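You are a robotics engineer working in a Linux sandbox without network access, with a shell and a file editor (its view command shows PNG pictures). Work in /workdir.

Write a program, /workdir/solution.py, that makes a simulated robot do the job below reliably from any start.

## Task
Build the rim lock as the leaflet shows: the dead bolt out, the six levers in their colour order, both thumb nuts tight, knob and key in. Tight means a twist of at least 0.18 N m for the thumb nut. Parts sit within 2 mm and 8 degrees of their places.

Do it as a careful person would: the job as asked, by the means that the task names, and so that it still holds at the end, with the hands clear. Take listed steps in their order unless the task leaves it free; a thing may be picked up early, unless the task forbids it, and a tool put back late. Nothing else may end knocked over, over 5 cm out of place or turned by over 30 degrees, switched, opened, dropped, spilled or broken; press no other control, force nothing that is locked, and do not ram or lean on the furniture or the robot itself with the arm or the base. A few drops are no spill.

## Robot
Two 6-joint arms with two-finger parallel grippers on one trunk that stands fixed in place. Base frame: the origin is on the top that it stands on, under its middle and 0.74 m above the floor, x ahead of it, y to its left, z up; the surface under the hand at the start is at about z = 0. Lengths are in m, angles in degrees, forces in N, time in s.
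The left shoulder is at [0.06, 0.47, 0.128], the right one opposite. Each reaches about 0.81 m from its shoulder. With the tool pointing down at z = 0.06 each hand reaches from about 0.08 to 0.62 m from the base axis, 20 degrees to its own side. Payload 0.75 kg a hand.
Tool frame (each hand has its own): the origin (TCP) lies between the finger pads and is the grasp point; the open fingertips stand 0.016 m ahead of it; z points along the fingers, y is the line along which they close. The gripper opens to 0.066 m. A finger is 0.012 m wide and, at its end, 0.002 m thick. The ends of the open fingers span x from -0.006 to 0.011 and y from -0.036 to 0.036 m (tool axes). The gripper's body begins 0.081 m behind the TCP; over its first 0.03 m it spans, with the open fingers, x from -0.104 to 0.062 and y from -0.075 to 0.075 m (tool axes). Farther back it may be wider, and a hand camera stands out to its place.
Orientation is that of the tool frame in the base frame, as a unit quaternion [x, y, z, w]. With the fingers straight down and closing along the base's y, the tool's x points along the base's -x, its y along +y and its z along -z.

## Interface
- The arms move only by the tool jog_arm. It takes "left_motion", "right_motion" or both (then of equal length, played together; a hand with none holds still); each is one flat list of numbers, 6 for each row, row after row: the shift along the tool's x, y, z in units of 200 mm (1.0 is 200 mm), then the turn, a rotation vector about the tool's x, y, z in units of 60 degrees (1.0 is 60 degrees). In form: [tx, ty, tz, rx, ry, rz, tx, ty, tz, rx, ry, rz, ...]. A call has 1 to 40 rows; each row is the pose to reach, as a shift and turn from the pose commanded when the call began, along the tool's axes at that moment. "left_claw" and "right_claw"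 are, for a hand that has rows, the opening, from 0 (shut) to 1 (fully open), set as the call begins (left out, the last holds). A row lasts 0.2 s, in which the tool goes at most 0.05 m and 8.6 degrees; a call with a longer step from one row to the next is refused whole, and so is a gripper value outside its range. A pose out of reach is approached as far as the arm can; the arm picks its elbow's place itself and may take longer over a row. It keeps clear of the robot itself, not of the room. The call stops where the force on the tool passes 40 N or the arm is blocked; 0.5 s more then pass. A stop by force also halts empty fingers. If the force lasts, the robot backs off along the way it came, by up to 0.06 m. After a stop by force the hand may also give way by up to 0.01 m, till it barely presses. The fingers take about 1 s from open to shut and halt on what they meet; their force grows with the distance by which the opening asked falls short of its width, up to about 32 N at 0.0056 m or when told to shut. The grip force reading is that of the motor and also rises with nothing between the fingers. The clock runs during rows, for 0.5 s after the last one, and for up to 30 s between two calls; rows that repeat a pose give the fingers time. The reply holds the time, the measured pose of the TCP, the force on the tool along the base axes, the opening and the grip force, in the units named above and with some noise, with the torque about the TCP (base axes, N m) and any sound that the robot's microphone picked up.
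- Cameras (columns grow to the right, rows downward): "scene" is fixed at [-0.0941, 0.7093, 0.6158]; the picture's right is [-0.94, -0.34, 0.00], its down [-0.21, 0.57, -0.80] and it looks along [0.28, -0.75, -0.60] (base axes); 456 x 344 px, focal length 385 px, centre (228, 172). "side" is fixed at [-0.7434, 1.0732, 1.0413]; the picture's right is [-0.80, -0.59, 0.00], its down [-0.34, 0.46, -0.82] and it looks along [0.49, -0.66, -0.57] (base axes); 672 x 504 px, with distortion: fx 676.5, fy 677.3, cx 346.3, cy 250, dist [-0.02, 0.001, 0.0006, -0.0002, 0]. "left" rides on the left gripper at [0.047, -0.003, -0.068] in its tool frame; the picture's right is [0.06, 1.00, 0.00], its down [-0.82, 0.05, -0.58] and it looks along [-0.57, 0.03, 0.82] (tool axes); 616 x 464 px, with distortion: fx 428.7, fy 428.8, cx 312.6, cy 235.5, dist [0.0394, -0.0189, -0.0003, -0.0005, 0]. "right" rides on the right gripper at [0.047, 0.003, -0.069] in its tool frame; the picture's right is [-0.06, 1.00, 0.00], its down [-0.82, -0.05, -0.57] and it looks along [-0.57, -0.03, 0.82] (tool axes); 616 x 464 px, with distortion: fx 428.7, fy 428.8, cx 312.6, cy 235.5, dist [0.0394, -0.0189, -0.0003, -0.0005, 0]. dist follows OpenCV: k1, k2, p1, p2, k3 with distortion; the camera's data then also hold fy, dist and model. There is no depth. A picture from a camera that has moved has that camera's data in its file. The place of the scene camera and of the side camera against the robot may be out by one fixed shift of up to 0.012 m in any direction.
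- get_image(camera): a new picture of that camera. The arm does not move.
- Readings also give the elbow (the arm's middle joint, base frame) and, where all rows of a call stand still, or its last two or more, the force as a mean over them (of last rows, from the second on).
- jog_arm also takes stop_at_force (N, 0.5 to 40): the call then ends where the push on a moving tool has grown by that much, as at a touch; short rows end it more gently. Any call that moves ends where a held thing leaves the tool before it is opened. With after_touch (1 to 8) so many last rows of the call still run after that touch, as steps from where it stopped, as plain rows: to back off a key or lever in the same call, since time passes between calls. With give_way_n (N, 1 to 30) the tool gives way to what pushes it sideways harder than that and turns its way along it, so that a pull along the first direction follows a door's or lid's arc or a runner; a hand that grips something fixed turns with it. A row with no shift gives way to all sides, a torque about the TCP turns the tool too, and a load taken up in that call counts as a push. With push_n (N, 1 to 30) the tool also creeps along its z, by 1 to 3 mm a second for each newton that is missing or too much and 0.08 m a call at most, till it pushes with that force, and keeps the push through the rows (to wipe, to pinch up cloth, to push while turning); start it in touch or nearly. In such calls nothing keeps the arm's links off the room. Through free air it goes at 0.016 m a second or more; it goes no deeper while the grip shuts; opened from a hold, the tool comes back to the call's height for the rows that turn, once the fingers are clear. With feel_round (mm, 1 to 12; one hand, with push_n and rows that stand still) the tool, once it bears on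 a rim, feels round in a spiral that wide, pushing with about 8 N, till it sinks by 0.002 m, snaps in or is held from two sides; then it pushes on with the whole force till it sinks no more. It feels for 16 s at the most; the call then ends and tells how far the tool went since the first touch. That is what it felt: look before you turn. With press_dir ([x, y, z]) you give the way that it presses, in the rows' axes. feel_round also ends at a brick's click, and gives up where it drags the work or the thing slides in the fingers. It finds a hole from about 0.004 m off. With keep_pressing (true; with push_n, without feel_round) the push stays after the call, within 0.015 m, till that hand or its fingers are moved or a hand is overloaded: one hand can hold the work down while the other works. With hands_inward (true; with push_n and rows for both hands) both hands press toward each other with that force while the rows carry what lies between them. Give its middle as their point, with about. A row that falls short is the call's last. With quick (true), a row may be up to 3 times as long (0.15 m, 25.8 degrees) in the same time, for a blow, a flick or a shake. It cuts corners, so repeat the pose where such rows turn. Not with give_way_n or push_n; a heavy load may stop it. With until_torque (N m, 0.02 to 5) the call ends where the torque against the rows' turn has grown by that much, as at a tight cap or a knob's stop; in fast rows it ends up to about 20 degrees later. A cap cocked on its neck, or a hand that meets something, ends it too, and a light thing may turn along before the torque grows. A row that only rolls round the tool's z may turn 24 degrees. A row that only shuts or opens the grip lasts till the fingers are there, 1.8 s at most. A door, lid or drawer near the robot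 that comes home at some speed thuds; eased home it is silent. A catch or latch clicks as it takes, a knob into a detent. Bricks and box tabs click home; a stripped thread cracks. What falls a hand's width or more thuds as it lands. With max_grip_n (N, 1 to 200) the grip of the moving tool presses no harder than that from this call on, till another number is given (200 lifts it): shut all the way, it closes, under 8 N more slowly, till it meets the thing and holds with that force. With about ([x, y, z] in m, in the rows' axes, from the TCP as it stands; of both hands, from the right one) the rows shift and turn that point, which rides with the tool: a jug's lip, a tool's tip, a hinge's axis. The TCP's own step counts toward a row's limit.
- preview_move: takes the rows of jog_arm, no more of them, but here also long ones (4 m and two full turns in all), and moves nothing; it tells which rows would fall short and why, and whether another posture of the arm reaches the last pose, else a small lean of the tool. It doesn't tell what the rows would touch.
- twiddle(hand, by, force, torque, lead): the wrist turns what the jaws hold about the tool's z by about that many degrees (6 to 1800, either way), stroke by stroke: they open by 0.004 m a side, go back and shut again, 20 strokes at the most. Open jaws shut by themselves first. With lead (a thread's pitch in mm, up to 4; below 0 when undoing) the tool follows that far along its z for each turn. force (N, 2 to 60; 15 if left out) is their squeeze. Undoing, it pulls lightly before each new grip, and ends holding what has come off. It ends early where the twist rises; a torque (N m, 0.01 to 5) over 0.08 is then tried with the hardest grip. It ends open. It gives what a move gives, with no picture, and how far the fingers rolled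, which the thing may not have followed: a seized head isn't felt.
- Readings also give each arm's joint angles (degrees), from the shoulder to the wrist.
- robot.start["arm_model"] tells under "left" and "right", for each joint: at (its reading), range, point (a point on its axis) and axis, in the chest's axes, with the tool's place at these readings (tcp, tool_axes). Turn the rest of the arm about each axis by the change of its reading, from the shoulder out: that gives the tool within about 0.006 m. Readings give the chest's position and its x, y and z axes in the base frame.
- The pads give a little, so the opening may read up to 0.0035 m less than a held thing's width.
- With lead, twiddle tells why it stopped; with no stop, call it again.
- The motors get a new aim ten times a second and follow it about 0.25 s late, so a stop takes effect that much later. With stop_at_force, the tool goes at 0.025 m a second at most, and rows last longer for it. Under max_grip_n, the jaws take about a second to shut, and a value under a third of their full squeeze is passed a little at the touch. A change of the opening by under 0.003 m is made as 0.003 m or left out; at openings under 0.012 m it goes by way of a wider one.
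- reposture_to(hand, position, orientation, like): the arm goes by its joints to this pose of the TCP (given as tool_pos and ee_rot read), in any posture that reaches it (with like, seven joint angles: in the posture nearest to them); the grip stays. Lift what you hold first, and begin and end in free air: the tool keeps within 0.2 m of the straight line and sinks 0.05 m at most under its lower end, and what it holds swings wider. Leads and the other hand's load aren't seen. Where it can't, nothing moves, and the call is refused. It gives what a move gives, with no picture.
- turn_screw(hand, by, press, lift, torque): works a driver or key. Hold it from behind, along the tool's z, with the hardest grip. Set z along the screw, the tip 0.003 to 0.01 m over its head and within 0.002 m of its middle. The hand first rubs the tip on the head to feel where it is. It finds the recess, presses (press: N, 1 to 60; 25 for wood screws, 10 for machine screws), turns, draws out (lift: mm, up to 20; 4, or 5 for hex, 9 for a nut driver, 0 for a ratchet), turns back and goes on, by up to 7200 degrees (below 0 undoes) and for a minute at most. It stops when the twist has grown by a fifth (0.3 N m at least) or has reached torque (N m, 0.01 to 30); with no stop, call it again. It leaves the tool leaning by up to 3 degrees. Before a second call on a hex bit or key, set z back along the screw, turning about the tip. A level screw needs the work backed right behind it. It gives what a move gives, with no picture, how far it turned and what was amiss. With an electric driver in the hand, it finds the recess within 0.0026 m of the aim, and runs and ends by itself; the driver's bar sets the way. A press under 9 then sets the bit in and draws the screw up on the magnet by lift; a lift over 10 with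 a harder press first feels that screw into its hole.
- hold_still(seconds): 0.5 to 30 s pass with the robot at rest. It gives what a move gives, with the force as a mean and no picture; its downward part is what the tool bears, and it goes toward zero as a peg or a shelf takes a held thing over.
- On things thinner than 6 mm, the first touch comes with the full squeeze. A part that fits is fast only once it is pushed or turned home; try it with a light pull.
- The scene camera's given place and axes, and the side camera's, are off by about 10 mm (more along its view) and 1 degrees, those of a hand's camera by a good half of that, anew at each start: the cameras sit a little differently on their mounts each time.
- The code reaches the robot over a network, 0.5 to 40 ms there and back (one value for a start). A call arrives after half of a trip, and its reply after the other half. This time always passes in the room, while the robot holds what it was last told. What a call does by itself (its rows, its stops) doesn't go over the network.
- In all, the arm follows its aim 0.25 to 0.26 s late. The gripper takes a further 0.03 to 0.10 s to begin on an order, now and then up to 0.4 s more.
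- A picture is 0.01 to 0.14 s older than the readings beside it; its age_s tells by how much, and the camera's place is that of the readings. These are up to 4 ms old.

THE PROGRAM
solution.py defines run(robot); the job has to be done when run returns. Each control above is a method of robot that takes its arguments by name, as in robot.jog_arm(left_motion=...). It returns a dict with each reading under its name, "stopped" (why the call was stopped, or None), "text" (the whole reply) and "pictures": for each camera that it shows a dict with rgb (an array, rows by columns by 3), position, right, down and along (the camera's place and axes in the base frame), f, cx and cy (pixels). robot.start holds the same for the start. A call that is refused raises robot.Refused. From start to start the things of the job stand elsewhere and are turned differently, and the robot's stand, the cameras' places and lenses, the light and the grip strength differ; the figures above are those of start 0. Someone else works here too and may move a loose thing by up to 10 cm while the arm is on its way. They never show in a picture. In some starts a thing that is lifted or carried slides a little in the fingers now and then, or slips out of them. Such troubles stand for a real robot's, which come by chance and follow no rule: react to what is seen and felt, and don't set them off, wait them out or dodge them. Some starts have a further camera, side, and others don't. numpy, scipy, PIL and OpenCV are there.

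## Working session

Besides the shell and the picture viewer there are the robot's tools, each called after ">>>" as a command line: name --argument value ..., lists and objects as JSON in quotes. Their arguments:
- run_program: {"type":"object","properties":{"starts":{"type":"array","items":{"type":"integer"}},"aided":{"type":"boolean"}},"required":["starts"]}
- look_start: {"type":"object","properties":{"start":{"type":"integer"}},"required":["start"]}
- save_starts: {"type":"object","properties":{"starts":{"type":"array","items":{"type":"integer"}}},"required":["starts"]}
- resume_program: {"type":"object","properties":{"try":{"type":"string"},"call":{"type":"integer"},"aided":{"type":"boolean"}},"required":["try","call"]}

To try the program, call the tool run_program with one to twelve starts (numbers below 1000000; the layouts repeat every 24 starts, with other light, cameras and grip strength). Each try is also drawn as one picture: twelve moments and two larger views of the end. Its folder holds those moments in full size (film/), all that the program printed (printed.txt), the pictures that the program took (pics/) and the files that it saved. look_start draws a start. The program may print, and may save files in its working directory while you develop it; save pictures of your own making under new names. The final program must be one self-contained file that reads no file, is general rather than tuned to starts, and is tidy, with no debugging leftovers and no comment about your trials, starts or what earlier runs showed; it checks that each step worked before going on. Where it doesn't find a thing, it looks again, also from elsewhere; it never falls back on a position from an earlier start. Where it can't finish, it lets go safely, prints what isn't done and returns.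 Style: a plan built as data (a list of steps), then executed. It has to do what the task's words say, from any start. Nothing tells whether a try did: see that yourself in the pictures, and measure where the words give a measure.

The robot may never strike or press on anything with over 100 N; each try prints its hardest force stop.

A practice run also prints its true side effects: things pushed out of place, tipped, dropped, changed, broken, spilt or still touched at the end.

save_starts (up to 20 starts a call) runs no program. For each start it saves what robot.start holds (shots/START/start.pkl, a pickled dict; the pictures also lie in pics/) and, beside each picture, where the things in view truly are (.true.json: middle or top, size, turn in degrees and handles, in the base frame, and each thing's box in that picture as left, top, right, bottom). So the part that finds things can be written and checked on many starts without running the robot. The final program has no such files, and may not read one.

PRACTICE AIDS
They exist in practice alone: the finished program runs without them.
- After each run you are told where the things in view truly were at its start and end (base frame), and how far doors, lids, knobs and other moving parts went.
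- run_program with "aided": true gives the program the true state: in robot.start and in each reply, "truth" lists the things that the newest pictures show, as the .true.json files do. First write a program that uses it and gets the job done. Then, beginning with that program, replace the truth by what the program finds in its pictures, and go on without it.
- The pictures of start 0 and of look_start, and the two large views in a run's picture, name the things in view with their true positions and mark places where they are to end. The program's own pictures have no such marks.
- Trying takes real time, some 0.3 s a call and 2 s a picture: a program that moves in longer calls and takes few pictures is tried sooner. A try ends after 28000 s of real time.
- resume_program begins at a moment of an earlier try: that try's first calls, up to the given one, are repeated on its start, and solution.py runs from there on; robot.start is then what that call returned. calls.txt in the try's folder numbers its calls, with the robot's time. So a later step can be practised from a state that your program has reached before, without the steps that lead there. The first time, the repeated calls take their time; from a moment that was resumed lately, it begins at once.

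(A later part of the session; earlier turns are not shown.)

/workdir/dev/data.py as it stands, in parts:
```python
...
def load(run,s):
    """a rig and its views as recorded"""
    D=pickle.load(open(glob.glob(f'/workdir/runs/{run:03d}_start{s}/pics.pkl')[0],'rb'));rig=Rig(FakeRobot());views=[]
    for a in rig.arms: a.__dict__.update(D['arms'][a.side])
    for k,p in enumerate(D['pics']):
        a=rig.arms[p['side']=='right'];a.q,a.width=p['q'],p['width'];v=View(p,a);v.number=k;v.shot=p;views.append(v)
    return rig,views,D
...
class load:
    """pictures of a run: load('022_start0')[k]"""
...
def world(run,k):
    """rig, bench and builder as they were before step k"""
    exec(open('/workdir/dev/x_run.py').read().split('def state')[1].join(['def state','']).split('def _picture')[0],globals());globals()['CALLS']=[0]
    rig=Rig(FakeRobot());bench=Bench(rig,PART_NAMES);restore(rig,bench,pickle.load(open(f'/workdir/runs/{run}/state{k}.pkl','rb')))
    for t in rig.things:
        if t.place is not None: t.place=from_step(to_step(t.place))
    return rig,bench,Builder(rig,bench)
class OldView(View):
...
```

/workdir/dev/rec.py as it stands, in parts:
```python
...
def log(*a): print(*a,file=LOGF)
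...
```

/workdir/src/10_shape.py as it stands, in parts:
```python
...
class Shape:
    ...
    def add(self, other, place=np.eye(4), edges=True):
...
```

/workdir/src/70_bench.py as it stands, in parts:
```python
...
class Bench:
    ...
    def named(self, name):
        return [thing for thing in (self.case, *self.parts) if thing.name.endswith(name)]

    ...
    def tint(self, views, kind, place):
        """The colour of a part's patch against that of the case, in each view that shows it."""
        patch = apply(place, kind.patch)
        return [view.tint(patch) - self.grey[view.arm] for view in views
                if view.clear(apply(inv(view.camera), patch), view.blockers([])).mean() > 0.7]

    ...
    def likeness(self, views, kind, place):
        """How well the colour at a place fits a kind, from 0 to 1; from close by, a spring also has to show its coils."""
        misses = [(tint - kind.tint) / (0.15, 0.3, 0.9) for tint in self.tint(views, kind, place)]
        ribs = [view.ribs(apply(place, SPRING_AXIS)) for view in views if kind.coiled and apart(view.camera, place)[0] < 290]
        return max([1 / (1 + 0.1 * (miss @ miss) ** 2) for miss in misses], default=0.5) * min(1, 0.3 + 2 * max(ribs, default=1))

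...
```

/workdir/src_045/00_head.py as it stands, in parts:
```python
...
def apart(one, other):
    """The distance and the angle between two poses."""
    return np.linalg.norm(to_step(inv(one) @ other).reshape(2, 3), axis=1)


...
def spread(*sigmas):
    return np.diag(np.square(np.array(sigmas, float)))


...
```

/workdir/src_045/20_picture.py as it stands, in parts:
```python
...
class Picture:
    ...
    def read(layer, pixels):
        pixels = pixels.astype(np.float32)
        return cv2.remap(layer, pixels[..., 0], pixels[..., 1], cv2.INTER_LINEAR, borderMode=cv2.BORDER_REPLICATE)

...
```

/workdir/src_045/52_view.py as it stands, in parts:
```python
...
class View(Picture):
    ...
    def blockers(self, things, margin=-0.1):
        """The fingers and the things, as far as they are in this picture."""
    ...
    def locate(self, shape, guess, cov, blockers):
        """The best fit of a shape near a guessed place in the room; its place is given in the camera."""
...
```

View /workdir/tmp/a.png

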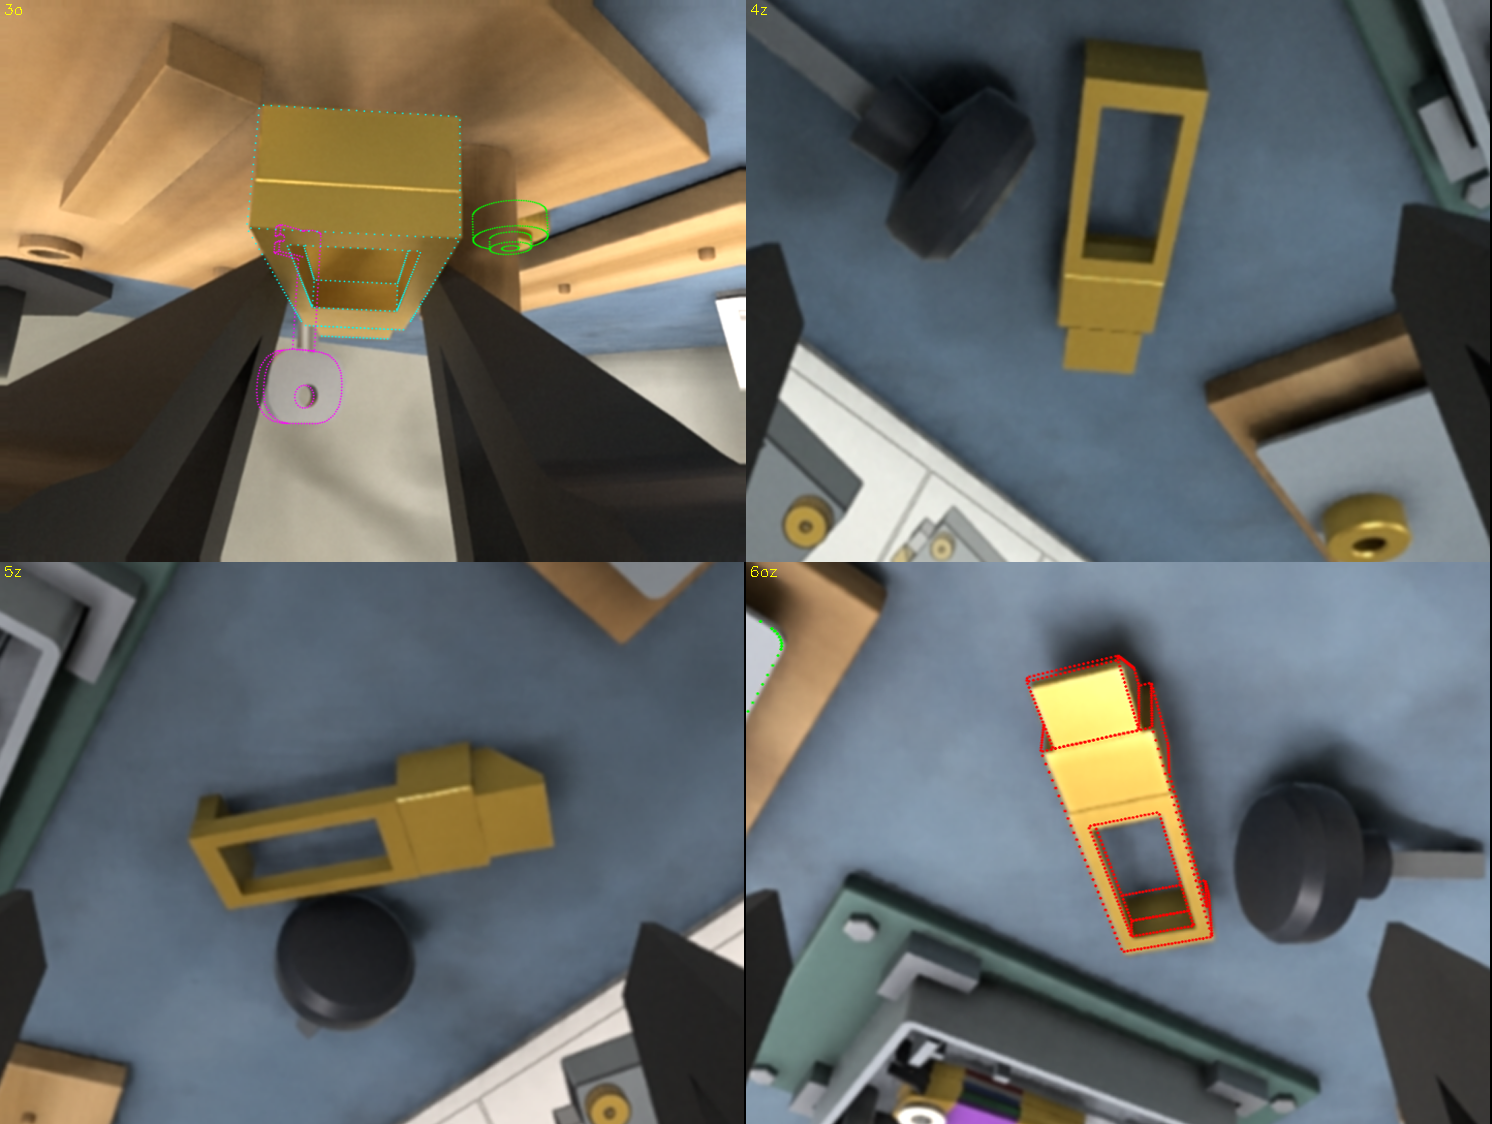

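```bash
cd /workdir && cat > tmp/t56.py <<'EOF'
exec(open('/workdir/dev/data.py').read())
rig,B,b=world('045_start1026',10);D=load('047_start1026');part=B.named('latch')[0];M=dict(D.pics[7]['places'])['latch']
print(B.grey.values())
for k in range(4,9):
    v=OldView(D[k],rig);f=v.locate(part.shape,M,spread(1,1,1,1,1,1),v.blockers([]));print(v.arm.side,round(f.score,2),f.distinct,B.tint([v],part.kind,M),round(B.likeness([v],part.kind,M),2))
# tints of all parts as seen in hover pictures
import re
out=collections.defaultdict(list)
for run in '045_start1026','045_start1031','045_start1013','045_start1007','041_start2004','041_start2008','041_start2012','039_start1004','039_start1016','039_start1049','039_start66':
    try: rig,B,b=world(run,0);D=load(run)
    except Exception as e: print(run,e);continue
    seen=set()
    for m in re.finditer(r'\[\d+ p(\d+)\] ([a-z ]+) (0\.\d+) \d+ \[.*\n(?:.* call .*\n)*.*before grip',open(f'/workdir/runs/{run}/log.txt').read()):
        if m[2] in seen or float(m[3])<.45: continue
        seen.add(m[2]);p=D[int(m[1])]
        if p['rgb'] is None: continue
        v=OldView(p,rig);kind=B.named(m[2])[0].kind
        P=min((M for n,M in p['places'] if n==m[2] and M is not None),key=lambda M:apart(M,v.camera)[0]);t=B.tint([v],kind,P)
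        if t: out[m[2]].append(np.r_[t[0]-kind.tint,B.likeness([v],kind,P)])
for n,L in out.items(): L=np.array(L);print(n,len(L),'mean',L.mean(0)[:3],'sd',L.std(0)[:3],'like',np.sort(L[:,3])[:4])
EOF
timeout 100 python3 tmp/t56.py
```

```text
dict_values([array([-0.02,  0.03,  4.54], dtype=float32), array([-0.06,  0.04,  4.86], dtype=float32)])
right 0.79 1 [array([ 0.16, -0.69, -0.74], dtype=float32)] 0.37
left 0.74 1 [array([ 0.2 , -0.73, -0.03], dtype=float32)] 0.48
left 0.67 1 [array([ 0.19, -0.75, -0.24], dtype=float32)] 0.53
right 0.79 1 [array([ 0.2 , -0.7 , -0.39], dtype=float32)] 0.48
right 0.82 1 [array([ 0.14, -0.6 ,  0.52], dtype=float32)] 0.18
dead bolt 7 mean [ 0.03 -0.04  0.06] sd [0.   0.01 0.14] like [1. 1. 1. 1.]
red lever 1 mean [ 0.32 -0.08 -0.61] sd [0. 0. 0.] like [0.28]
white lever 1 mean [-0.01 -0.03 -0.08] sd [0. 0. 0.] like [1.]
green lever 1 mean [-0.34 -0.17 -0.17] sd [0. 0. 0.] like [0.25]
purple lever 1 mean [ 0.1   0.14 -0.3 ] sd [0. 0. 0.] like [0.95]
key bush 3 mean [-0.05 -0.02 -0.46] sd [0.04 0.06 0.05] like [0.92 0.99 0.99]
packing washer 3 mean [ 0.07 -0.12  0.32] sd [0.01 0.   0.11] like [0.96 0.98 0.98]
latch 6 mean [ 0.07 -0.15 -0.36] sd [0.02 0.01 0.14] like [0.91 0.95 0.95 0.97]
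latch spring 4 mean [ 0.19 -0.25 -0.38] sd [0.01 0.01 0.21] like [0.52 0.59 0.63 0.64]
follower 5 mean [ 0.   -0.03 -0.19] sd [0.03 0.03 0.3 ] like [0.96 1.   1.   1.  ]
thumb nut 2 mean [ 0.06  0.13 -0.27] sd [0.   0.01 0.16] like [0.97 0.99]
key 2 mean [ 0.08 -0.11  0.06] sd [0.   0.01 0.1 ] like [0.97 0.98]
knob 2 mean [0.   0.02 0.  ] sd [0.   0.02 0.1 ] like [1. 1.]
```

```bash
cd /workdir && ls src && wc -l src/* && cat src/65_kinds.py
```

```text
00_head.py
10_shape.py
20_picture.py
25_chart.py
30_kin.py
40_models.py
50_arm.py
52_view.py
55_calib.py
60_rig.py
65_kinds.py
70_bench.py
75_planner.py
80_fitter.py
85_builder.py
90_plan.py
95_run.py
   103 src/00_head.py
   154 src/10_shape.py
   138 src/20_picture.py
    63 src/25_chart.py
    55 src/30_kin.py
   211 src/40_models.py
   221 src/50_arm.py
   125 src/52_view.py
    39 src/55_calib.py
   169 src/60_rig.py
   175 src/65_kinds.py
   373 src/70_bench.py
   159 src/75_planner.py
   231 src/80_fitter.py
   324 src/85_builder.py
    89 src/90_plan.py
    16 src/95_run.py
  2645 total
# ---------------------------------------------------------------- the kinds of parts

class Grip:
    """Where the hand is in a part's axes, how wide the part is there, how little that is liked,
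    and how far the part may lean when it is let go and yet come to stand (below zero: it is to be laid down)."""

    def __init__(self, place, width, cost=0.0, topple=8, edgewise=False):
        self.place, self.width, self.cost, self.topple = place, width, cost, topple
        self.edgewise = edgewise  # held by its faces, the part cannot swing, but hardly shows against the lock
        self.slant = 180 - lean(place)
        self.pitch = np.degrees(np.arctan2(-place[2, 0], -place[2, 2]))  # of the part's foot toward the camera


def grips(point, width, depth, turns, pad=PAD_MIDDLE, **how):
    """Grips on a point of a part that lies this far behind the fingertips, turned so from straight down."""
    return [Grip(at(*point) @ turned @ rx(180) @ at(-pad, 0, depth - FINGER_TIP), width, **how) for turned in turns]


def spins(step):
    return [rz(angle) for angle in range(0, 360, step)]


def pitched(pitches, step=360):
    return [spin @ ry(pitch) for spin in spins(step) for pitch in pitches]


def slanted(*angles):
    """The hand leans toward the part's x, with its camera on either side."""
    return [ry(angle) @ spin for angle in angles for spin in spins(180)]


def bar_grips(x, z, width, depth, end):
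    """Grips on a bar 17.5 high: from above, and to right it from its back or from a side."""
    found = grips((x, 0, z), width, depth, slanted(0)) + grips((x, 0, 6), width, 2, slanted(180), cost=3)
    found += grips((x, 0, z), width, depth, slanted(-15, 15), cost=5)
    found += grips((end, 0, 8.75), width, 3, slanted(*OVERTURNED), cost=3, topple=68)
    for side in (1, -1):
        found += grips((x + 3, -6 * side, 8.75), 17.5, 3, [rx(90 * side) @ spin for spin in spins(180)], cost=3, topple=46)
    return found


def lever_grips():
    found = grips((49, 0, 1.25), 24, 2.5, slanted(0, 180)) + grips((14, 0, 1.25), 24, 2.5, slanted(0, 180), cost=1)
    for x, side in ((46, 1), (18, -1)):
        found += grips((x + 3 * side, 0, 1.25), 24, 2, slanted(-15, 15), cost=6)
        found += grips((x, 0, 1.25), 24, -1.5, slanted(*np.multiply(side, OVERTURNED)), cost=3, topple=72)
    return found


def end_grips(middle, length, turns, depth=2.5):
    """Grips on the ends of a round part that lies on its side, which serve only to move it."""
    return grips((0, 0, middle), length, depth, [turned @ rx(90) @ spin for turned in turns for spin in spins(180)],
                 cost=3, topple=0)


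class Rest:
    """A way for a part to lie, at any heading: by itself, or leaning on something."""

    def __init__(self, tilt=0, rolls=(0,), period=360, leaning=False):
        self.poses, self.period, self.leaning = [rx(tilt) @ rz(roll) for roll in rolls], period, leaning

    def turns(self, size):
        return [rz(yaw) @ tilted for tilted in self.poses for yaw in np.arange(0, self.period, min(15, 450 / size))]


def leaning(tilts, rolls=(0,)):
    return [Rest(tilt, rolls, leaning=True) for tilt in tilts]


class Kind:
    """A shape with its grips, the ways it may lie, the turns that leave it as it is, and a patch of its colour."""

    def __init__(self, shape, grips, tint, rests, twins=(np.eye(4),), patch=None, plain=0.45, blind=(), lookalikes=(),
                 stacked=False, coiled=False):
        self.shape, self.tint, self.twins, self.rests, self.coiled = shape, np.array(tint), twins, rests, coiled
        self.blind = blind  # turns that hardly show from above
        self.lookalikes = lookalikes  # turns that leave most of its edges where they are
        self.stacked = stacked  # whether only its colour tells it from what it is laid on
        self.plain = plain  # how well it matches a picture at the least
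        self.grips = self.possible(grips)
        self.patch = shape.corners[0] if patch is None else patch
        self.size = np.linalg.norm(np.ptp(shape.hull, axis=0))
        self.middle = (shape.hull.min(axis=0) + shape.hull.max(axis=0)) / 2
        self.round = len(twins) >= 24

    def pinches(self, place):
        """Makeshift grips near the top of a part that lies so, wherever it has two opposite faces."""
        up, found, topples = place[2, :3], [], [grip.topple for grip in self.grips]
        for axis in (axis for axis in np.eye(3) if abs(axis @ up) < 0.85 and not self.round):
            back = unit(up - axis * (axis @ up))
            frame = pose(np.c_[np.cross(axis, back), axis, back], (0, 0, 0))
            shape = Shape().add(self.shape, inv(frame), edges=False)
            (left, _, low), (right, _, high) = shape.hull.min(axis=0), shape.hull.max(axis=0)
            points = np.array([[(x, 0, z) for z in np.arange(high - 0.2, low, -1)] for x in np.arange(left + 0.2, right)])
            near, far = shape.chords(points)
            flat = (far > near) & (far < near + 50)
            for side in (near, far):
                flat &= cv2.morphologyEx(side, cv2.MORPH_GRADIENT, np.ones((5, 3)), borderValue=1e3) < 0.7
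            for i in np.flatnonzero(flat.any(axis=1))[::5]:
                cell = i, flat[i].argmax()
                point, width = apply(frame, points[cell] + (0, (near + far)[cell] / 2, 0)), round((far - near)[cell], 1)
                leverage = np.linalg.norm(np.cross(point - self.grips[0].place[:3, 3], up))
                for depth in (1.2, 4):
                    found += grips(point, width, depth, [frame @ turned for turned in slanted(0, -20, 20, -40, 40)],
                                   cost=10 + leverage / 8 - depth, topple=-1 if min(topples) < 0 else min(46, max(topples)))
        return self.possible(found)

    def possible(self, grips):
        return [grip for grip in grips if self.shape.gap(hand_bulk(grip.width + 2), grip.place) > 0]


class Part(Thing):
    def __init__(self, name, kind):
        super().__init__(name, kind.shape)
        self.kind, self.cov, self.grip = kind, None, None
        self.sure = False  # whether it is still thought to lie at its place
        self.tried = []  # the arms and the poses of the hand with which it could not be taken
        self.step = self.base = None  # the step that fits it, and the thing that it is fitted to

    def seats(self):
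        return [(0, self.base.place @ self.step.seat @ twin) for twin in self.kind.twins]


LEVER_TINTS = {"red": (0.95, -0.1, -0.35), "white": (0.05, -0.05, 0.55), "blue": (-0.35, 0.55, 0),
               "black": (0.05, 0, -0.5), "green": (-0.75, -0.5, 0.15), "purple": (0.45, 0.55, -0.15)}
ANY_PITCH, OVERTURNED, ANY_SIDE = range(-180, 180, 10), (125, 130, 135, 140), (0, 90, 180, 270)


def kinds():
    def flips(height):
        return spins(15) + [spin @ at(0, 0, height) @ rx(180) for spin in spins(15)]

    lever, patch = (lever_shape(), lever_grips()), np.c_[rectangle(10, 19, -8, 8), np.full(4, LEVER_THICKNESS)]
    flat = [Rest(), Rest(180)] + leaning((20, 160), ANY_SIDE)
    bar = flat + [Rest(90, (0, 180))]
    hub = [grip for spin in spins(15) for grip in grips((*FOLLOWER_HOLE, 9), 28, 3.5, [spin], cost=3 * abs(spin[0, 1]))]
    coil = [grip for x, pitch in itertools.product((0, -9, 9, -14, 14), (0, -12, 12, -30, 30, -50, 50))
            for grip in grips((x, 0, 0), 9, 2, [ry(pitch)], cost=abs(x) / 2 + abs(pitch) / 5, topple=20)]
    shaft = [grip for z, roll, side in itertools.product((16, 30), (0, -35, 35, -70, 70), slanted(-90, 90))
             for grip in grips((0, 0, z), 6.8, 2.3, [rz(roll) @ side], cost=4 + abs(roll) / 35, topple=-1)]
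    return {
        **{colour + " lever": Kind(*lever, tint, flat, patch=patch, stacked=True) for colour, tint in LEVER_TINTS.items()},
        "dead bolt": Kind(dead_bolt_shape(), bar_grips(29, 14.5, 21.4, 3, 50), (0, 0, 0), bar),
        "key bush": Kind(ring_shape(6.96, 2.3, 0, 8.5),
                         grips((0, 0, 5), 13.9, 2.5, pitched(ANY_PITCH), topple=30) + end_grips(4.25, 8.5, spins(360))
                         + grips((0, 0, 8.5), 13.9, 2.5, pitched((-80, -65, 65, 80)), cost=3, topple=30),
                         (0.7, -0.6, -0.3), [Rest(period=1), Rest(90, period=180)] + leaning([50]), flips(8.5)),
        "packing washer": Kind(ring_shape(8, 3.34, 0, 2.5),
                               grips((0, 0, 1.25), 16, 2, pitched([0])) + end_grips(1.25, 2.5, spins(360), -2)
                               + grips((0, 0, 1.25), 16, 2, pitched((-50, -30, -12, 12, 30, 50)), cost=6, topple=40), (0, 0, 0),
                               [Rest(period=1)] + leaning([30]), flips(2.5), stacked=True),
        "latch": Kind(latch_shape(), bar_grips(15, 16, 26, 2.2, 18) + grips((-41.8, 0, 14), 26, 3, slanted(0), cost=14)
                      + [grip for z in (11, 16) for grip in grips((-41.8, 0, z), 5.8, 2, [rz(90), rz(-90)], cost=z)],
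                      (0.35, -1.15, -0.5), bar),
        "latch spring": Kind(spring_shape(), coil, (0.02, -0.05, -1), [Rest(period=180)] + leaning((25, 45), [90]),
                             [spin @ rx(roll) for spin in spins(180) for roll in range(-36, 37, 12)], plain=0.3, coiled=True),
        "follower": Kind(follower_shape(),
                         grips((0, 0, 18), 16.5, 3, pitched(ANY_PITCH, 15)) + end_grips(9.7, 24.2, spins(15))
                         + grips((0, 0, 16), 16.5, 3, slanted(70, 80, 90, 100), topple=40), (-0.05, 0.05, 0),
                         [Rest(), Rest(180), Rest(90, [4]), Rest(90, [176]), Rest(120, [90])]
                         + leaning([90], (45, 90, 135)) + leaning([60], (0, 90, 180)), plain=0.36, lookalikes=spins(90)[1:]),
        "cover": Kind(cover_shape(), hub, (0, 0, 0), [Rest()] + leaning([15], ANY_SIDE)),
        "thumb nut": Kind(nut_shape(), grips((0, 0, 8), 24.9, 3, pitched(ANY_PITCH), pad=0, topple=35), (0.2, -1, 0),
                          [Rest(period=1), Rest(180, period=1), Rest(90)] + leaning((30, 60, 120, 150)), spins(15)),
        "key": Kind(key_shape(), grips((0, 0, 48), 4.1, 5, [rz(-90), rz(-90) @ ry(15)], edgewise=True)
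                    + grips((0, 0, 48), 4.1, 5, [rz(90), rz(90) @ ry(15)], cost=1, edgewise=True)
                    + grips((0, 0, 45.5), 27.8, -0.7, slanted(-55, -50, -45, 45, 50, 55), cost=1, topple=-1)
                    + grips((0, 0, 49.5), 27.8, 1.7, slanted(-90, 90), cost=3, topple=-1) + shaft,
                    (0, 0, 0), [Rest(), Rest(90, (90, -90))] + leaning((70, 90, 110), range(0, 360, 45)), plain=0.4),
        "knob": Kind(knob_shape(), grips((0, 0, 58), 39.8, 4, pitched([*range(-36, 60, 12), -130, -80, 80, 130], 15), topple=-1),
                     (0, 0, -1), [Rest(period=90), Rest(73, (0, 45)), Rest(180, period=90)] + leaning((60, 85)), spins(90),
                     blind=[rz(angle) for angle in (-30, -15, 15, 30, 45)]),
    }
```

```bash
cd /workdir && cat src/70_bench.py
```

```text
# ---------------------------------------------------------------- the bench

SURVEY = [((170, 20), 90, -12, 310), ((170, 0), 0, 5, 290), ((170, 0), 190, 0, 300), ((340, 130), 150, -10, 320),
          ((370, 380), 120, -20, 330), ((260, 330), 160, -20, 330), ((220, 230), 80, -15, 320),
          ((40, 150), 30, -20, 330), ((70, 290), -20, -22, 330)]  # left hand: aim, azimuth, pitch, distance
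CASE_VIEWS = [(90, 10, 220), (150, 0, 230), (130, -25, 200), (60, -20, 190), (30, -10, 230), (-30, 0, 250)]
TABLE_GRID = [(x, y * (-1) ** k, 0) for k, x in enumerate((10, 150, 290, 420)) for y in range(-450, 451, 150)]
HOMES = {"dead bolt": at(-35.1, -56, 8), "latch": at(-34.2, 0, 8), "key": at(-5.2, 62, 0),
         "packing washer": at(61.8, 62, 8), "latch spring": at(71, -56, 4.5)}
AT_HOME = spread(1.5, 1.5, 0.5, 0.4, 0.4, 2)
SPRING_AXIS = np.linspace((-13, 0, 0), (13, 0, 0), 60)
CASE_STOREYS = 12, 24, 37  # heights at which a stray part may lie in or on the case
Match = collections.namedtuple("Match", "kind place cov merit evidence witnesses")


def level(place, height):
    return at(*place[:2, 3], height) @ rz(heading(place))


def covers(thing, point):
    """Whether a point is over a level thing."""
    return np.all(np.abs(apply(inv(thing.place), point)[:2]) < thing.shape.hull[:, :2].max(axis=0))


class Bench:
    """Finds out where things are, and keeps the arms calibrated against those that are fixed."""

    def __init__(self, rig, names):
        self.rig, self.sightings, self.grey, self.duds = rig, [], {}, []
        table = kinds()
        self.parts = [Part(name, table[name]) for name in names]
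        self.case, self.easel = Thing("case", jig_shape().add(case_shape())), Thing("leaflet", leaflet_shape())
        self.jig, self.case.seat = Thing("jig", jig_shape()), np.eye(4)
        self.boards = [Thing("parts board", parts_board_shape()), Thing("lever board", board_shape(218.7, 178.9)),
                       Thing("cover block", board_shape(150, 110)), Thing("peg strip", strip_shape())]
        self.holders = [Thing("holders", shape) for shape in holder_shapes()]
        rig.things += [self.case, self.jig, self.easel, *self.boards, *self.parts, *self.holders]

    def named(self, name):
        return [thing for thing in (self.case, *self.parts) if thing.name.endswith(name)]

    def lock(self):
        """The case and what has been fitted to it."""
        return [thing for thing in self.rig.things if thing.seat is not None]

    def survey(self):
        rig = self.rig
        for arm in rig.arms:
            rig.find_camera(arm, View(rig.robot.start["pictures"][arm.side], arm))
            arm.take_aim()
        views = self.find_fixtures()
        rig.cruise = CRUISE + 25
        for arm in rig.arms[::-1]:
            side = np.sign(SHOULDER[arm.side][1])
            for azimuth, pitch, distance in CASE_VIEWS:
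                view = rig.look(self.case.place[:3, 3] - [0, 0, 12], distance, [arm], [azimuth * side], [pitch])
                if view:
                    self.sight(view, self.case, self.case.shape, spread(3, 3, 3, 1, 1, 1))
                    views.append(view)
        self.jig.place, self.case.shape = self.case.place, case_shape()
        for holder, board in zip(self.holders, self.boards):
            holder.place = board.place
        self.house(views)
        self.search([part for part in self.parts if part.place is None], views)
        rig.cruise = CRUISE

    def sweep_room(self, shift=(0, 0)):
        views = []
        for arm in self.rig.arms:
            side = np.sign(SHOULDER[arm.side][1])
            views += [self.rig.look((x + shift[0], y * side + shift[1], 0), distance, [arm], [azimuth * side], [pitch])
                      for (x, y), azimuth, pitch, distance in SURVEY]
        return [view for view in views if view]

    def find_fixtures(self):
        """Looks round, from other places if need be, for the case and the boards; returns the views."""
        for shift in ((0, 0), (35, -40), (-25, 40)):
            views = self.sweep_room(shift)
            for view in views:
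                self.rig.find_camera(view.arm, view)
            try:
                self.find_case(views)
                self.find_boards(views)
                return views
            except Snag as snag:
                print(f"survey: {snag}")
                self.sightings, self.grey = [], {}
                for thing in (self.case, *self.boards):
                    thing.place = None
                for arm in self.rig.arms:
                    arm.offsets = np.zeros(15)
        raise Lost("the case and the boards were not found")

    def take_in(self, view, thing, fit, weight=1.0):
        in_hand = view.arm.camera @ fit.place
        self.sightings.append((view.arm, view.q, thing, in_hand, weight * with_slack(fit.info, in_hand)))
        calibrate(self.rig.arms, list({sighting[2]: 0 for sighting in self.sightings}), self.sightings)

    def sight(self, view, thing, shape, cov, weight=1.0):
        blockers = view.blockers(self.rig.standing(thing, *self.parts))
        if view.shows(shape, thing.place, blockers) > 0.3:
            fit = view.locate(shape, thing.place, cov, blockers)
            if fit.score > 0.45:
                self.take_in(view, thing, fit, weight)

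    def find_case(self, views):
        shape = self.case.shape
        for view in views:
            if view.arm in self.grey:
                self.sight(view, self.case, shape, spread(8, 8, 8, 3, 3, 3))
                continue
            middle = view.ground(view.centre - [0, 70], CASE_HEIGHT)
            fit = view.hunt(shape, [at(*middle) @ spin for spin in spins(6)], 100, 2.5, spread(10, 10, 10, 4, 4, 4),
                            self.rig.standing(self.case))
            if fit.score > 0.45 and view.share(shape, fit) > 0.5:
                self.grey[view.arm] = view.tint(apply(view.camera @ fit.place @ at(0, 0, FLOOR),
                                                      np.c_[rectangle(-40, 40, -25, 25), np.zeros(4)]))
                if self.case.place is None:
                    self.case.place = level(view.camera @ fit.place, CASE_HEIGHT)
                self.take_in(view, self.case, fit)
        if len(self.grey) < 2:
            raise Snag("the case was not seen by both hands")

    def find_board(self, chart, views, board, homes):
        """Finds a board by its outline, and tells which way round it lies by the parts that it carries."""
        load, places = Shape(), []
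        for part, home in homes:
            load.add(part.shape, home)
        laden = Shape().add(board.shape).add(load)
        for _, place in chart.sweep(board.shape, [at(*chart.centre) @ spin for spin in spins(3)], 400, keep=1):
            if len(places) < 4 and all(np.linalg.norm((place - other)[:2, 3]) > 15 for other in places):
                places += [place, place @ rz(180)]

        def merit(place):
            near = [(view, view.blockers(self.rig.standing(*self.parts))) for view in views]
            fits = [view.fit(laden, inv(view.camera) @ place, spread(3, 3, 2, .5, .5, 2), blockers, 9)
                    for view, blockers in near if view.shows(board.shape, place, blockers) > 0.3]
            return sum(fit.score * fit.count for fit in fits) / (1 + sum(fit.count for fit in fits))
        place = max(places, key=merit)
        if merit(place) < 0.3:
            raise Snag(f"the {board.name} was not found")
        board.place = place
        for view in views:
            # a board's edges are blunt, and say less than the parts on it
            self.sight(view, board, board.shape, spread(3, 3, 1, .3, .3, 1.5), weight=0.01)
            if homes:
                self.sight(view, board, load, spread(3, 3, 2, .5, .5, 1.5), weight=0.5)

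    def find_boards(self, views):
        """The boards, and the leaflet, which faces the case."""
        chart = Chart(views, (180, 0, BOARD_HEIGHT), 520, 3, self.rig.standing(), bold=3)
        for board, homes in self.homes(self.named("lever")):
            self.find_board(chart, views, board, homes)
        behind = level(self.case.place @ at(0, 250, 0), 0)
        chart = Chart(views, behind[:3, 3], 400, 3, self.rig.standing(), bold=3)
        self.easel.place = chart.sweep(leaflet_shape(10), [behind @ rz(a) for a in np.arange(-30, 30, 1.5)], 160)[0][1]

    def homes(self, levers):
        return zip(self.boards, [[(self.named(name)[0], home) for name, home in HOMES.items()],
                                 list(zip(levers, LEVER_HOMES)), [(self.named("cover")[0], at(0, 0, 10))], []])

    def house(self, views):
        """Puts down the parts that have a home as lying there; each is looked at again before it is taken."""
        for board, homes in self.homes(self.by_colour(views, self.named("lever"))):
            for part, home in homes:
                part.place, part.cov, part.sure = board.place @ home, AT_HOME, True

    def tint(self, views, kind, place):
        """The colour of a part's patch against that of the case, in each view that shows it."""
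        patch = apply(place, kind.patch)
        return [view.tint(patch) - self.grey[view.arm] for view in views
                if view.clear(apply(inv(view.camera), patch), view.blockers([])).mean() > 0.7]

    def by_colour(self, views, levers):
        """The levers in the order of their homes."""
        tints = np.array([np.mean(self.tint(views, levers[0].kind, self.boards[1].place @ home) or [np.zeros(3)], axis=0)
                          for home in LEVER_HOMES])
        return min(itertools.permutations(levers),
                   key=lambda order: np.sum((tints - [lever.kind.tint for lever in order]) ** 2))

    def likeness(self, views, kind, place):
        """How well the colour at a place fits a kind, from 0 to 1; from close by, a spring also has to show its coils."""
        misses = [(tint - kind.tint) / (0.15, 0.3, 0.9) for tint in self.tint(views, kind, place)]
        ribs = [view.ribs(apply(place, SPRING_AXIS)) for view in views if kind.coiled and apart(view.camera, place)[0] < 290]
        return max([1 / (1 + 0.1 * (miss @ miss) ** 2) for miss in misses], default=0.5) * min(1, 0.3 + 2 * max(ribs, default=1))

    def support(self, point):
        """The height of the table or the board under a point."""
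        return BOARD_HEIGHT * any(covers(board, point) for board in self.boards)

    def bed(self, part):
        """Lets a part that seems to float or to be sunk a little rest on what is under it, level if it nearly is."""
        place, middle = part.place, at(*part.kind.middle)
        hull = apply(place, part.shape.hull)
        floor = self.support(hull.mean(axis=0))
        floor = min(0, floor, 1.7 * floor, key=lambda height: abs(hull[:, 2].min() - height))
        if abs(hull[:, 2].min() - floor) < 3.5:
            if min(lean(place), 180 - lean(place)) < min(7, 250 / part.kind.size):
                place = at(*(place @ middle)[:3, 3]) @ rz(heading(place)) @ rx(180 * (lean(place) > 90)) @ inv(middle)
                part.cov = carry(middle) @ spread(1, 1, 0.5, 0.3, 0.3, 2) @ carry(middle).T
            place = raised(place, floor - apply(place, part.shape.hull)[:, 2].min())
        if part.kind.round:
            spin = rz(np.degrees(np.arctan2(place[2, 1], place[2, 0])))
            place, part.cov = place @ spin, carry(inv(spin)) @ part.cov @ carry(inv(spin)).T
        part.place = place

    def guesses(self, view, pixel, kind, rest, known):
        """The best fits of a kind that lies in a given way at a spot in a view, for each height that it may lie at."""
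        turns = [turned @ at(*-kind.middle) for turned in rest.turns(kind.size)]
        heights = [-apply(turned, kind.shape.hull)[:, 2].min() for turned in turns]
        floors = [1.2 * self.support(view.ground(pixel, heights[0] + BOARD_HEIGHT))]
        floors += [z for z in CASE_STOREYS if covers(self.jig, view.ground(pixel, heights[0] + z))]
        for floor in floors:
            places = [at(*view.ground(pixel, floor + height)) @ turned for turned, height in zip(turns, heights)]
            distance = np.linalg.norm(apply(places[0], kind.middle) - view.camera[:3, 3])
            yield view.hunt(kind.shape, places, 6 + 0.45 * kind.size, max(1.3 * distance / view.focal[0], kind.size / 70),
                            spread(3, 3, 3, 6, 6, 6), known, tries=2)

    def afloat(self, kind, place, known):
        """How far a part at this place would be from resting on anything, or inside the robot's stand."""
        hull = apply(place, kind.shape.hull)
        low = hull[hull[:, 2].argmin()]
        gaps = [abs(low[2] - height) for height in (0, self.support(low), self.support(hull.mean(axis=0)))]
        if low[2] > self.support(low) + 3:
            gaps += [max(0, thing.shape.gap(kind.shape, inv(thing.place) @ place)) for thing in known]
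        return max(min(gaps), -known[0].shape.gap(kind.shape, place) - 2)

    def confirm(self, views, kind, place, rest, known):
        """The best match for a guess or for a turn that looks much like it."""
        return max((self.refine(views, kind, place @ spin, rest, known) for spin in (np.eye(4), *kind.lookalikes)),
                   key=lambda match: match.merit)

    def refine(self, views, kind, place, rest, known):
        """Refines a guess in all views that show it."""
        axes = carry(at(*kind.middle)) @ carry(pose(inv(place), (0, 0, 0)))
        cov = axes @ spread(5, 5, 5, *[10 if rest.leaning else 3] * 2, 10) @ axes.T
        sights = [(view, view.blockers(known)) for view in views]
        sights = [(view, blockers) for view, blockers in sights if view.shows(kind.shape, place, blockers) > 0.5]
        for _ in range(2):
            rows, cov = [(0.2, 0.3, 0)], cov + spread(1, 1, 1, 1, 1, 3)
            for view, blockers in sights:
                *belief, fit = view.observe(kind.shape, place, cov + spread(.4, .4, .4, .2, .2, .2), blockers)
                nearness = (330 / np.linalg.norm(fit.place[:3, 3])) ** 3
                telling = fit.distinct * min(1, 2 * view.share(kind.shape, fit))
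                rows.append((nearness, fit.score * telling, fit.evidence * telling))
                if fit.score > 0.35:
                    place, cov = belief
        weights, scores, evidence = np.array(rows).T
        likely = self.likeness(views, kind, place) / (1 + (self.afloat(kind, place, known) / (12 if rest.leaning else 8)) ** 2)
        witnesses = np.sum(scores[1:] > 0.9 * kind.plain)
        merit = likely * (weights @ scores) / weights.sum() * (1 if witnesses > 1 else 0.85)
        return Match(kind, place, cov, merit, likely * (weights @ evidence) * (0.8 if rest.leaning else 1), witnesses)

    def identify(self, views, view, pixel, kind, known):
        """The best match for a kind at a spot in one of the views, or None; it leans only if nothing else fits well."""
        found = []
        for leans in (False, True):
            for rest in (rest for rest in kind.rests if rest.leaning == leans):
                for fit in self.guesses(view, pixel, kind, rest, known):
                    likeness = self.likeness([view], kind, view.camera @ fit.place) * fit.distinct
                    found.append((fit.evidence * likeness, fit.score * likeness, view.camera @ fit.place, rest))
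            if not 0.15 < max(merit for _, merit, _, _ in found) < 0.75:
                break
        found = sorted([guess for guess in found if guess[1] > 0.2], key=lambda guess: -guess[0])
        views = sorted(views, key=lambda other: other is not view)
        matches = [self.confirm(views, kind, place, rest, known)
                   for evidence, _, place, rest in found[:6] if evidence > 0.6 * found[0][0]]
        return max(matches, key=lambda match: match.evidence, default=None)

    def search(self, parts, views, hint=None):
        """Finds these parts among the spots that nothing known explains; those that are not found lose their places."""
        known = self.rig.standing(*parts)
        matches = [self.confirm(views, part.kind, part.place, Rest(), known) for part in parts if part.place is not None]
        supports = self.boards + self.holders + ([] if hint is None else [self.jig] + self.lock())
        spots = [(*spot, view) for view in views for spot in view.spots(known, supports)]
        if hint is not None:
            spots = [(strength / (60 + away), pixel, view) for strength, pixel, view in spots
                     if (away := np.linalg.norm(view.ground(pixel, hint[2]) - hint)) < 180]
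            spots += [(np.inf, view.project(apply(inv(view.camera), hint)), view) for view in views]
        goes = 24 if hint is None else 12
        for strength, pixel, view in sorted(spots, key=lambda spot: -spot[0]):
            lead = 0.1 if strength < np.inf else 0.25
            sure = [part for part, match in self.assign(parts, matches).items() if match.merit > part.kind.plain + lead]
            if goes and view.clear(apply(inv(view.camera), view.ground(pixel[None])), view.blockers(sure, 8)[1:])[0]:
                kinds_left, goes = {part.kind: 0 for part in parts if part not in sure}, goes - 1
                matches += filter(None, [self.identify(views, view, pixel, kind, known + sure) for kind in kinds_left])
        return self.assign(parts, matches)

    def assign(self, parts, matches):
        """Gives the parts the best matches that overlap neither each other nor a part of the same kind."""
        placed = {}
        for part in parts:
            part.place = None
        for match in sorted(matches, key=lambda match: -match.merit):
            wanted = [part for part in parts if part.kind is match.kind and part.place is None]
            rivals = [part for part in self.parts if part in placed or part.kind is match.kind and part.place is not None]
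            free = all(part.shape.gap(match.kind.shape, inv(part.place) @ match.place) > -3 for part in rivals)
            point = apply(match.place, match.kind.middle)
            dud = any(kind is match.kind and np.linalg.norm(point - spot) < 12 for kind, spot in self.duds)
            near = np.all(np.abs(point[:2] - (150, 0)) < (400, 540))
            if match.merit > 0.12 + match.kind.plain / 3 and wanted and free and near and not dud:
                wanted[0].place, wanted[0].cov, placed[wanted[0]] = match.place, match.cov, match
        return placed

    def follow_boards(self, view):
        """Moves a board that shows pushed aside, with what is at home on it."""
        for board, holder in itertools.zip_longest(self.boards, self.holders):
            riders = [holder] * bool(holder) + [part for part in self.parts if part.sure and covers(board, part.place[:3, 3])]
            shape, blockers = Shape().add(board.shape), view.blockers(self.rig.standing(board, *riders))
            for rider in riders:
                shape.add(rider.shape, inv(board.place) @ rider.place)
            if apart(view.camera, board.place)[0] < 400 and view.shows(shape, board.place, blockers) > 0.25:
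                near, far = (view.locate(shape, board.place, spread(s, s, 1, .3, .3, s / 2), blockers) for s in (1, 10))
                if far.score * far.distinct > max(0.5, near.score + 0.15):
                    shift = level(view.camera @ far.place, BOARD_HEIGHT) @ inv(board.place)
                    note("moved", board.name, near.score, far.score, to_step(inv(board.place) @ shift @ board.place))
                    for thing in (board, *riders):
                        thing.place = shift @ thing.place

    def look_for(self, part, point, distance, views):
        """Adds a view of a point from another side, in which all that is known but the part is discounted."""
        view = self.rig.look(point, distance, unlike=views)
        if view:
            self.follow_boards(view)
            view.discount(self.rig.standing(part))
            views.append(view)

    def inspect(self, part):
        """Looks at a part from close by and from several sides; tells whether it is there.

        It has to show the more plainly, the more often the fingers have failed there.
        """
        point, views = apply(part.place, part.kind.middle), []
        for witnesses in (2, 2, 2, 2, 1):
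            self.look_for(part, point, 130 + part.kind.size, views)
            match = len(views) > 1 + covers(self.case, point) and self.search([part], views, point).get(part)
            note("inspect", part.name, len(views), match and match.merit, match and to_step(part.place), match and match.witnesses)
            if match:
                aimed, point = point, apply(part.place, part.kind.middle)
                failures = sum(np.linalg.norm(hand[:3, 3] - point) < 30 + part.kind.size / 2 for _, hand in part.tried)
                plain = match.merit > part.kind.plain + 0.04 * min(failures, 4)
                if plain and match.witnesses >= witnesses and np.linalg.norm(point - aimed) < 50:
                    self.bed(part)
                    return True
        part.place = None
        return False

    def ever_wider(self, part, hints):
        """Views of the likely points, then of the room, then of all the table; each lot with its point."""
        for hint in hints:
            views = []
            for _ in range(3):
                self.look_for(part, hint, 250, views)
            yield views, hint
        yield self.sweep_room((20, 20)), None
        yield list(filter(None, [self.rig.look(point, 250) for point in TABLE_GRID])), None

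    def find(self, part):
        """Finds a part where it was last seen, else round about there, else on the case, else anywhere."""
        hints, self.duds = [] if part.place is None else [apply(part.place, part.kind.middle)], []
        if hints and self.inspect(part):
            return
        for views, hint in self.ever_wider(part, hints + [self.case.place[:3, 3] - (0, 0, 10)]):
            for _ in range(3):
                self.search([other for other in self.parts if other.place is None], views, hint)
                if part.place is None:
                    break
                point = apply(part.place, part.kind.middle)
                if self.inspect(part):
                    return
                self.duds.append((part.kind, point))
        tried, part.tried = part.tried, []
        raise (Snag if tried else Lost)(f"the {part.name} was not found")
```

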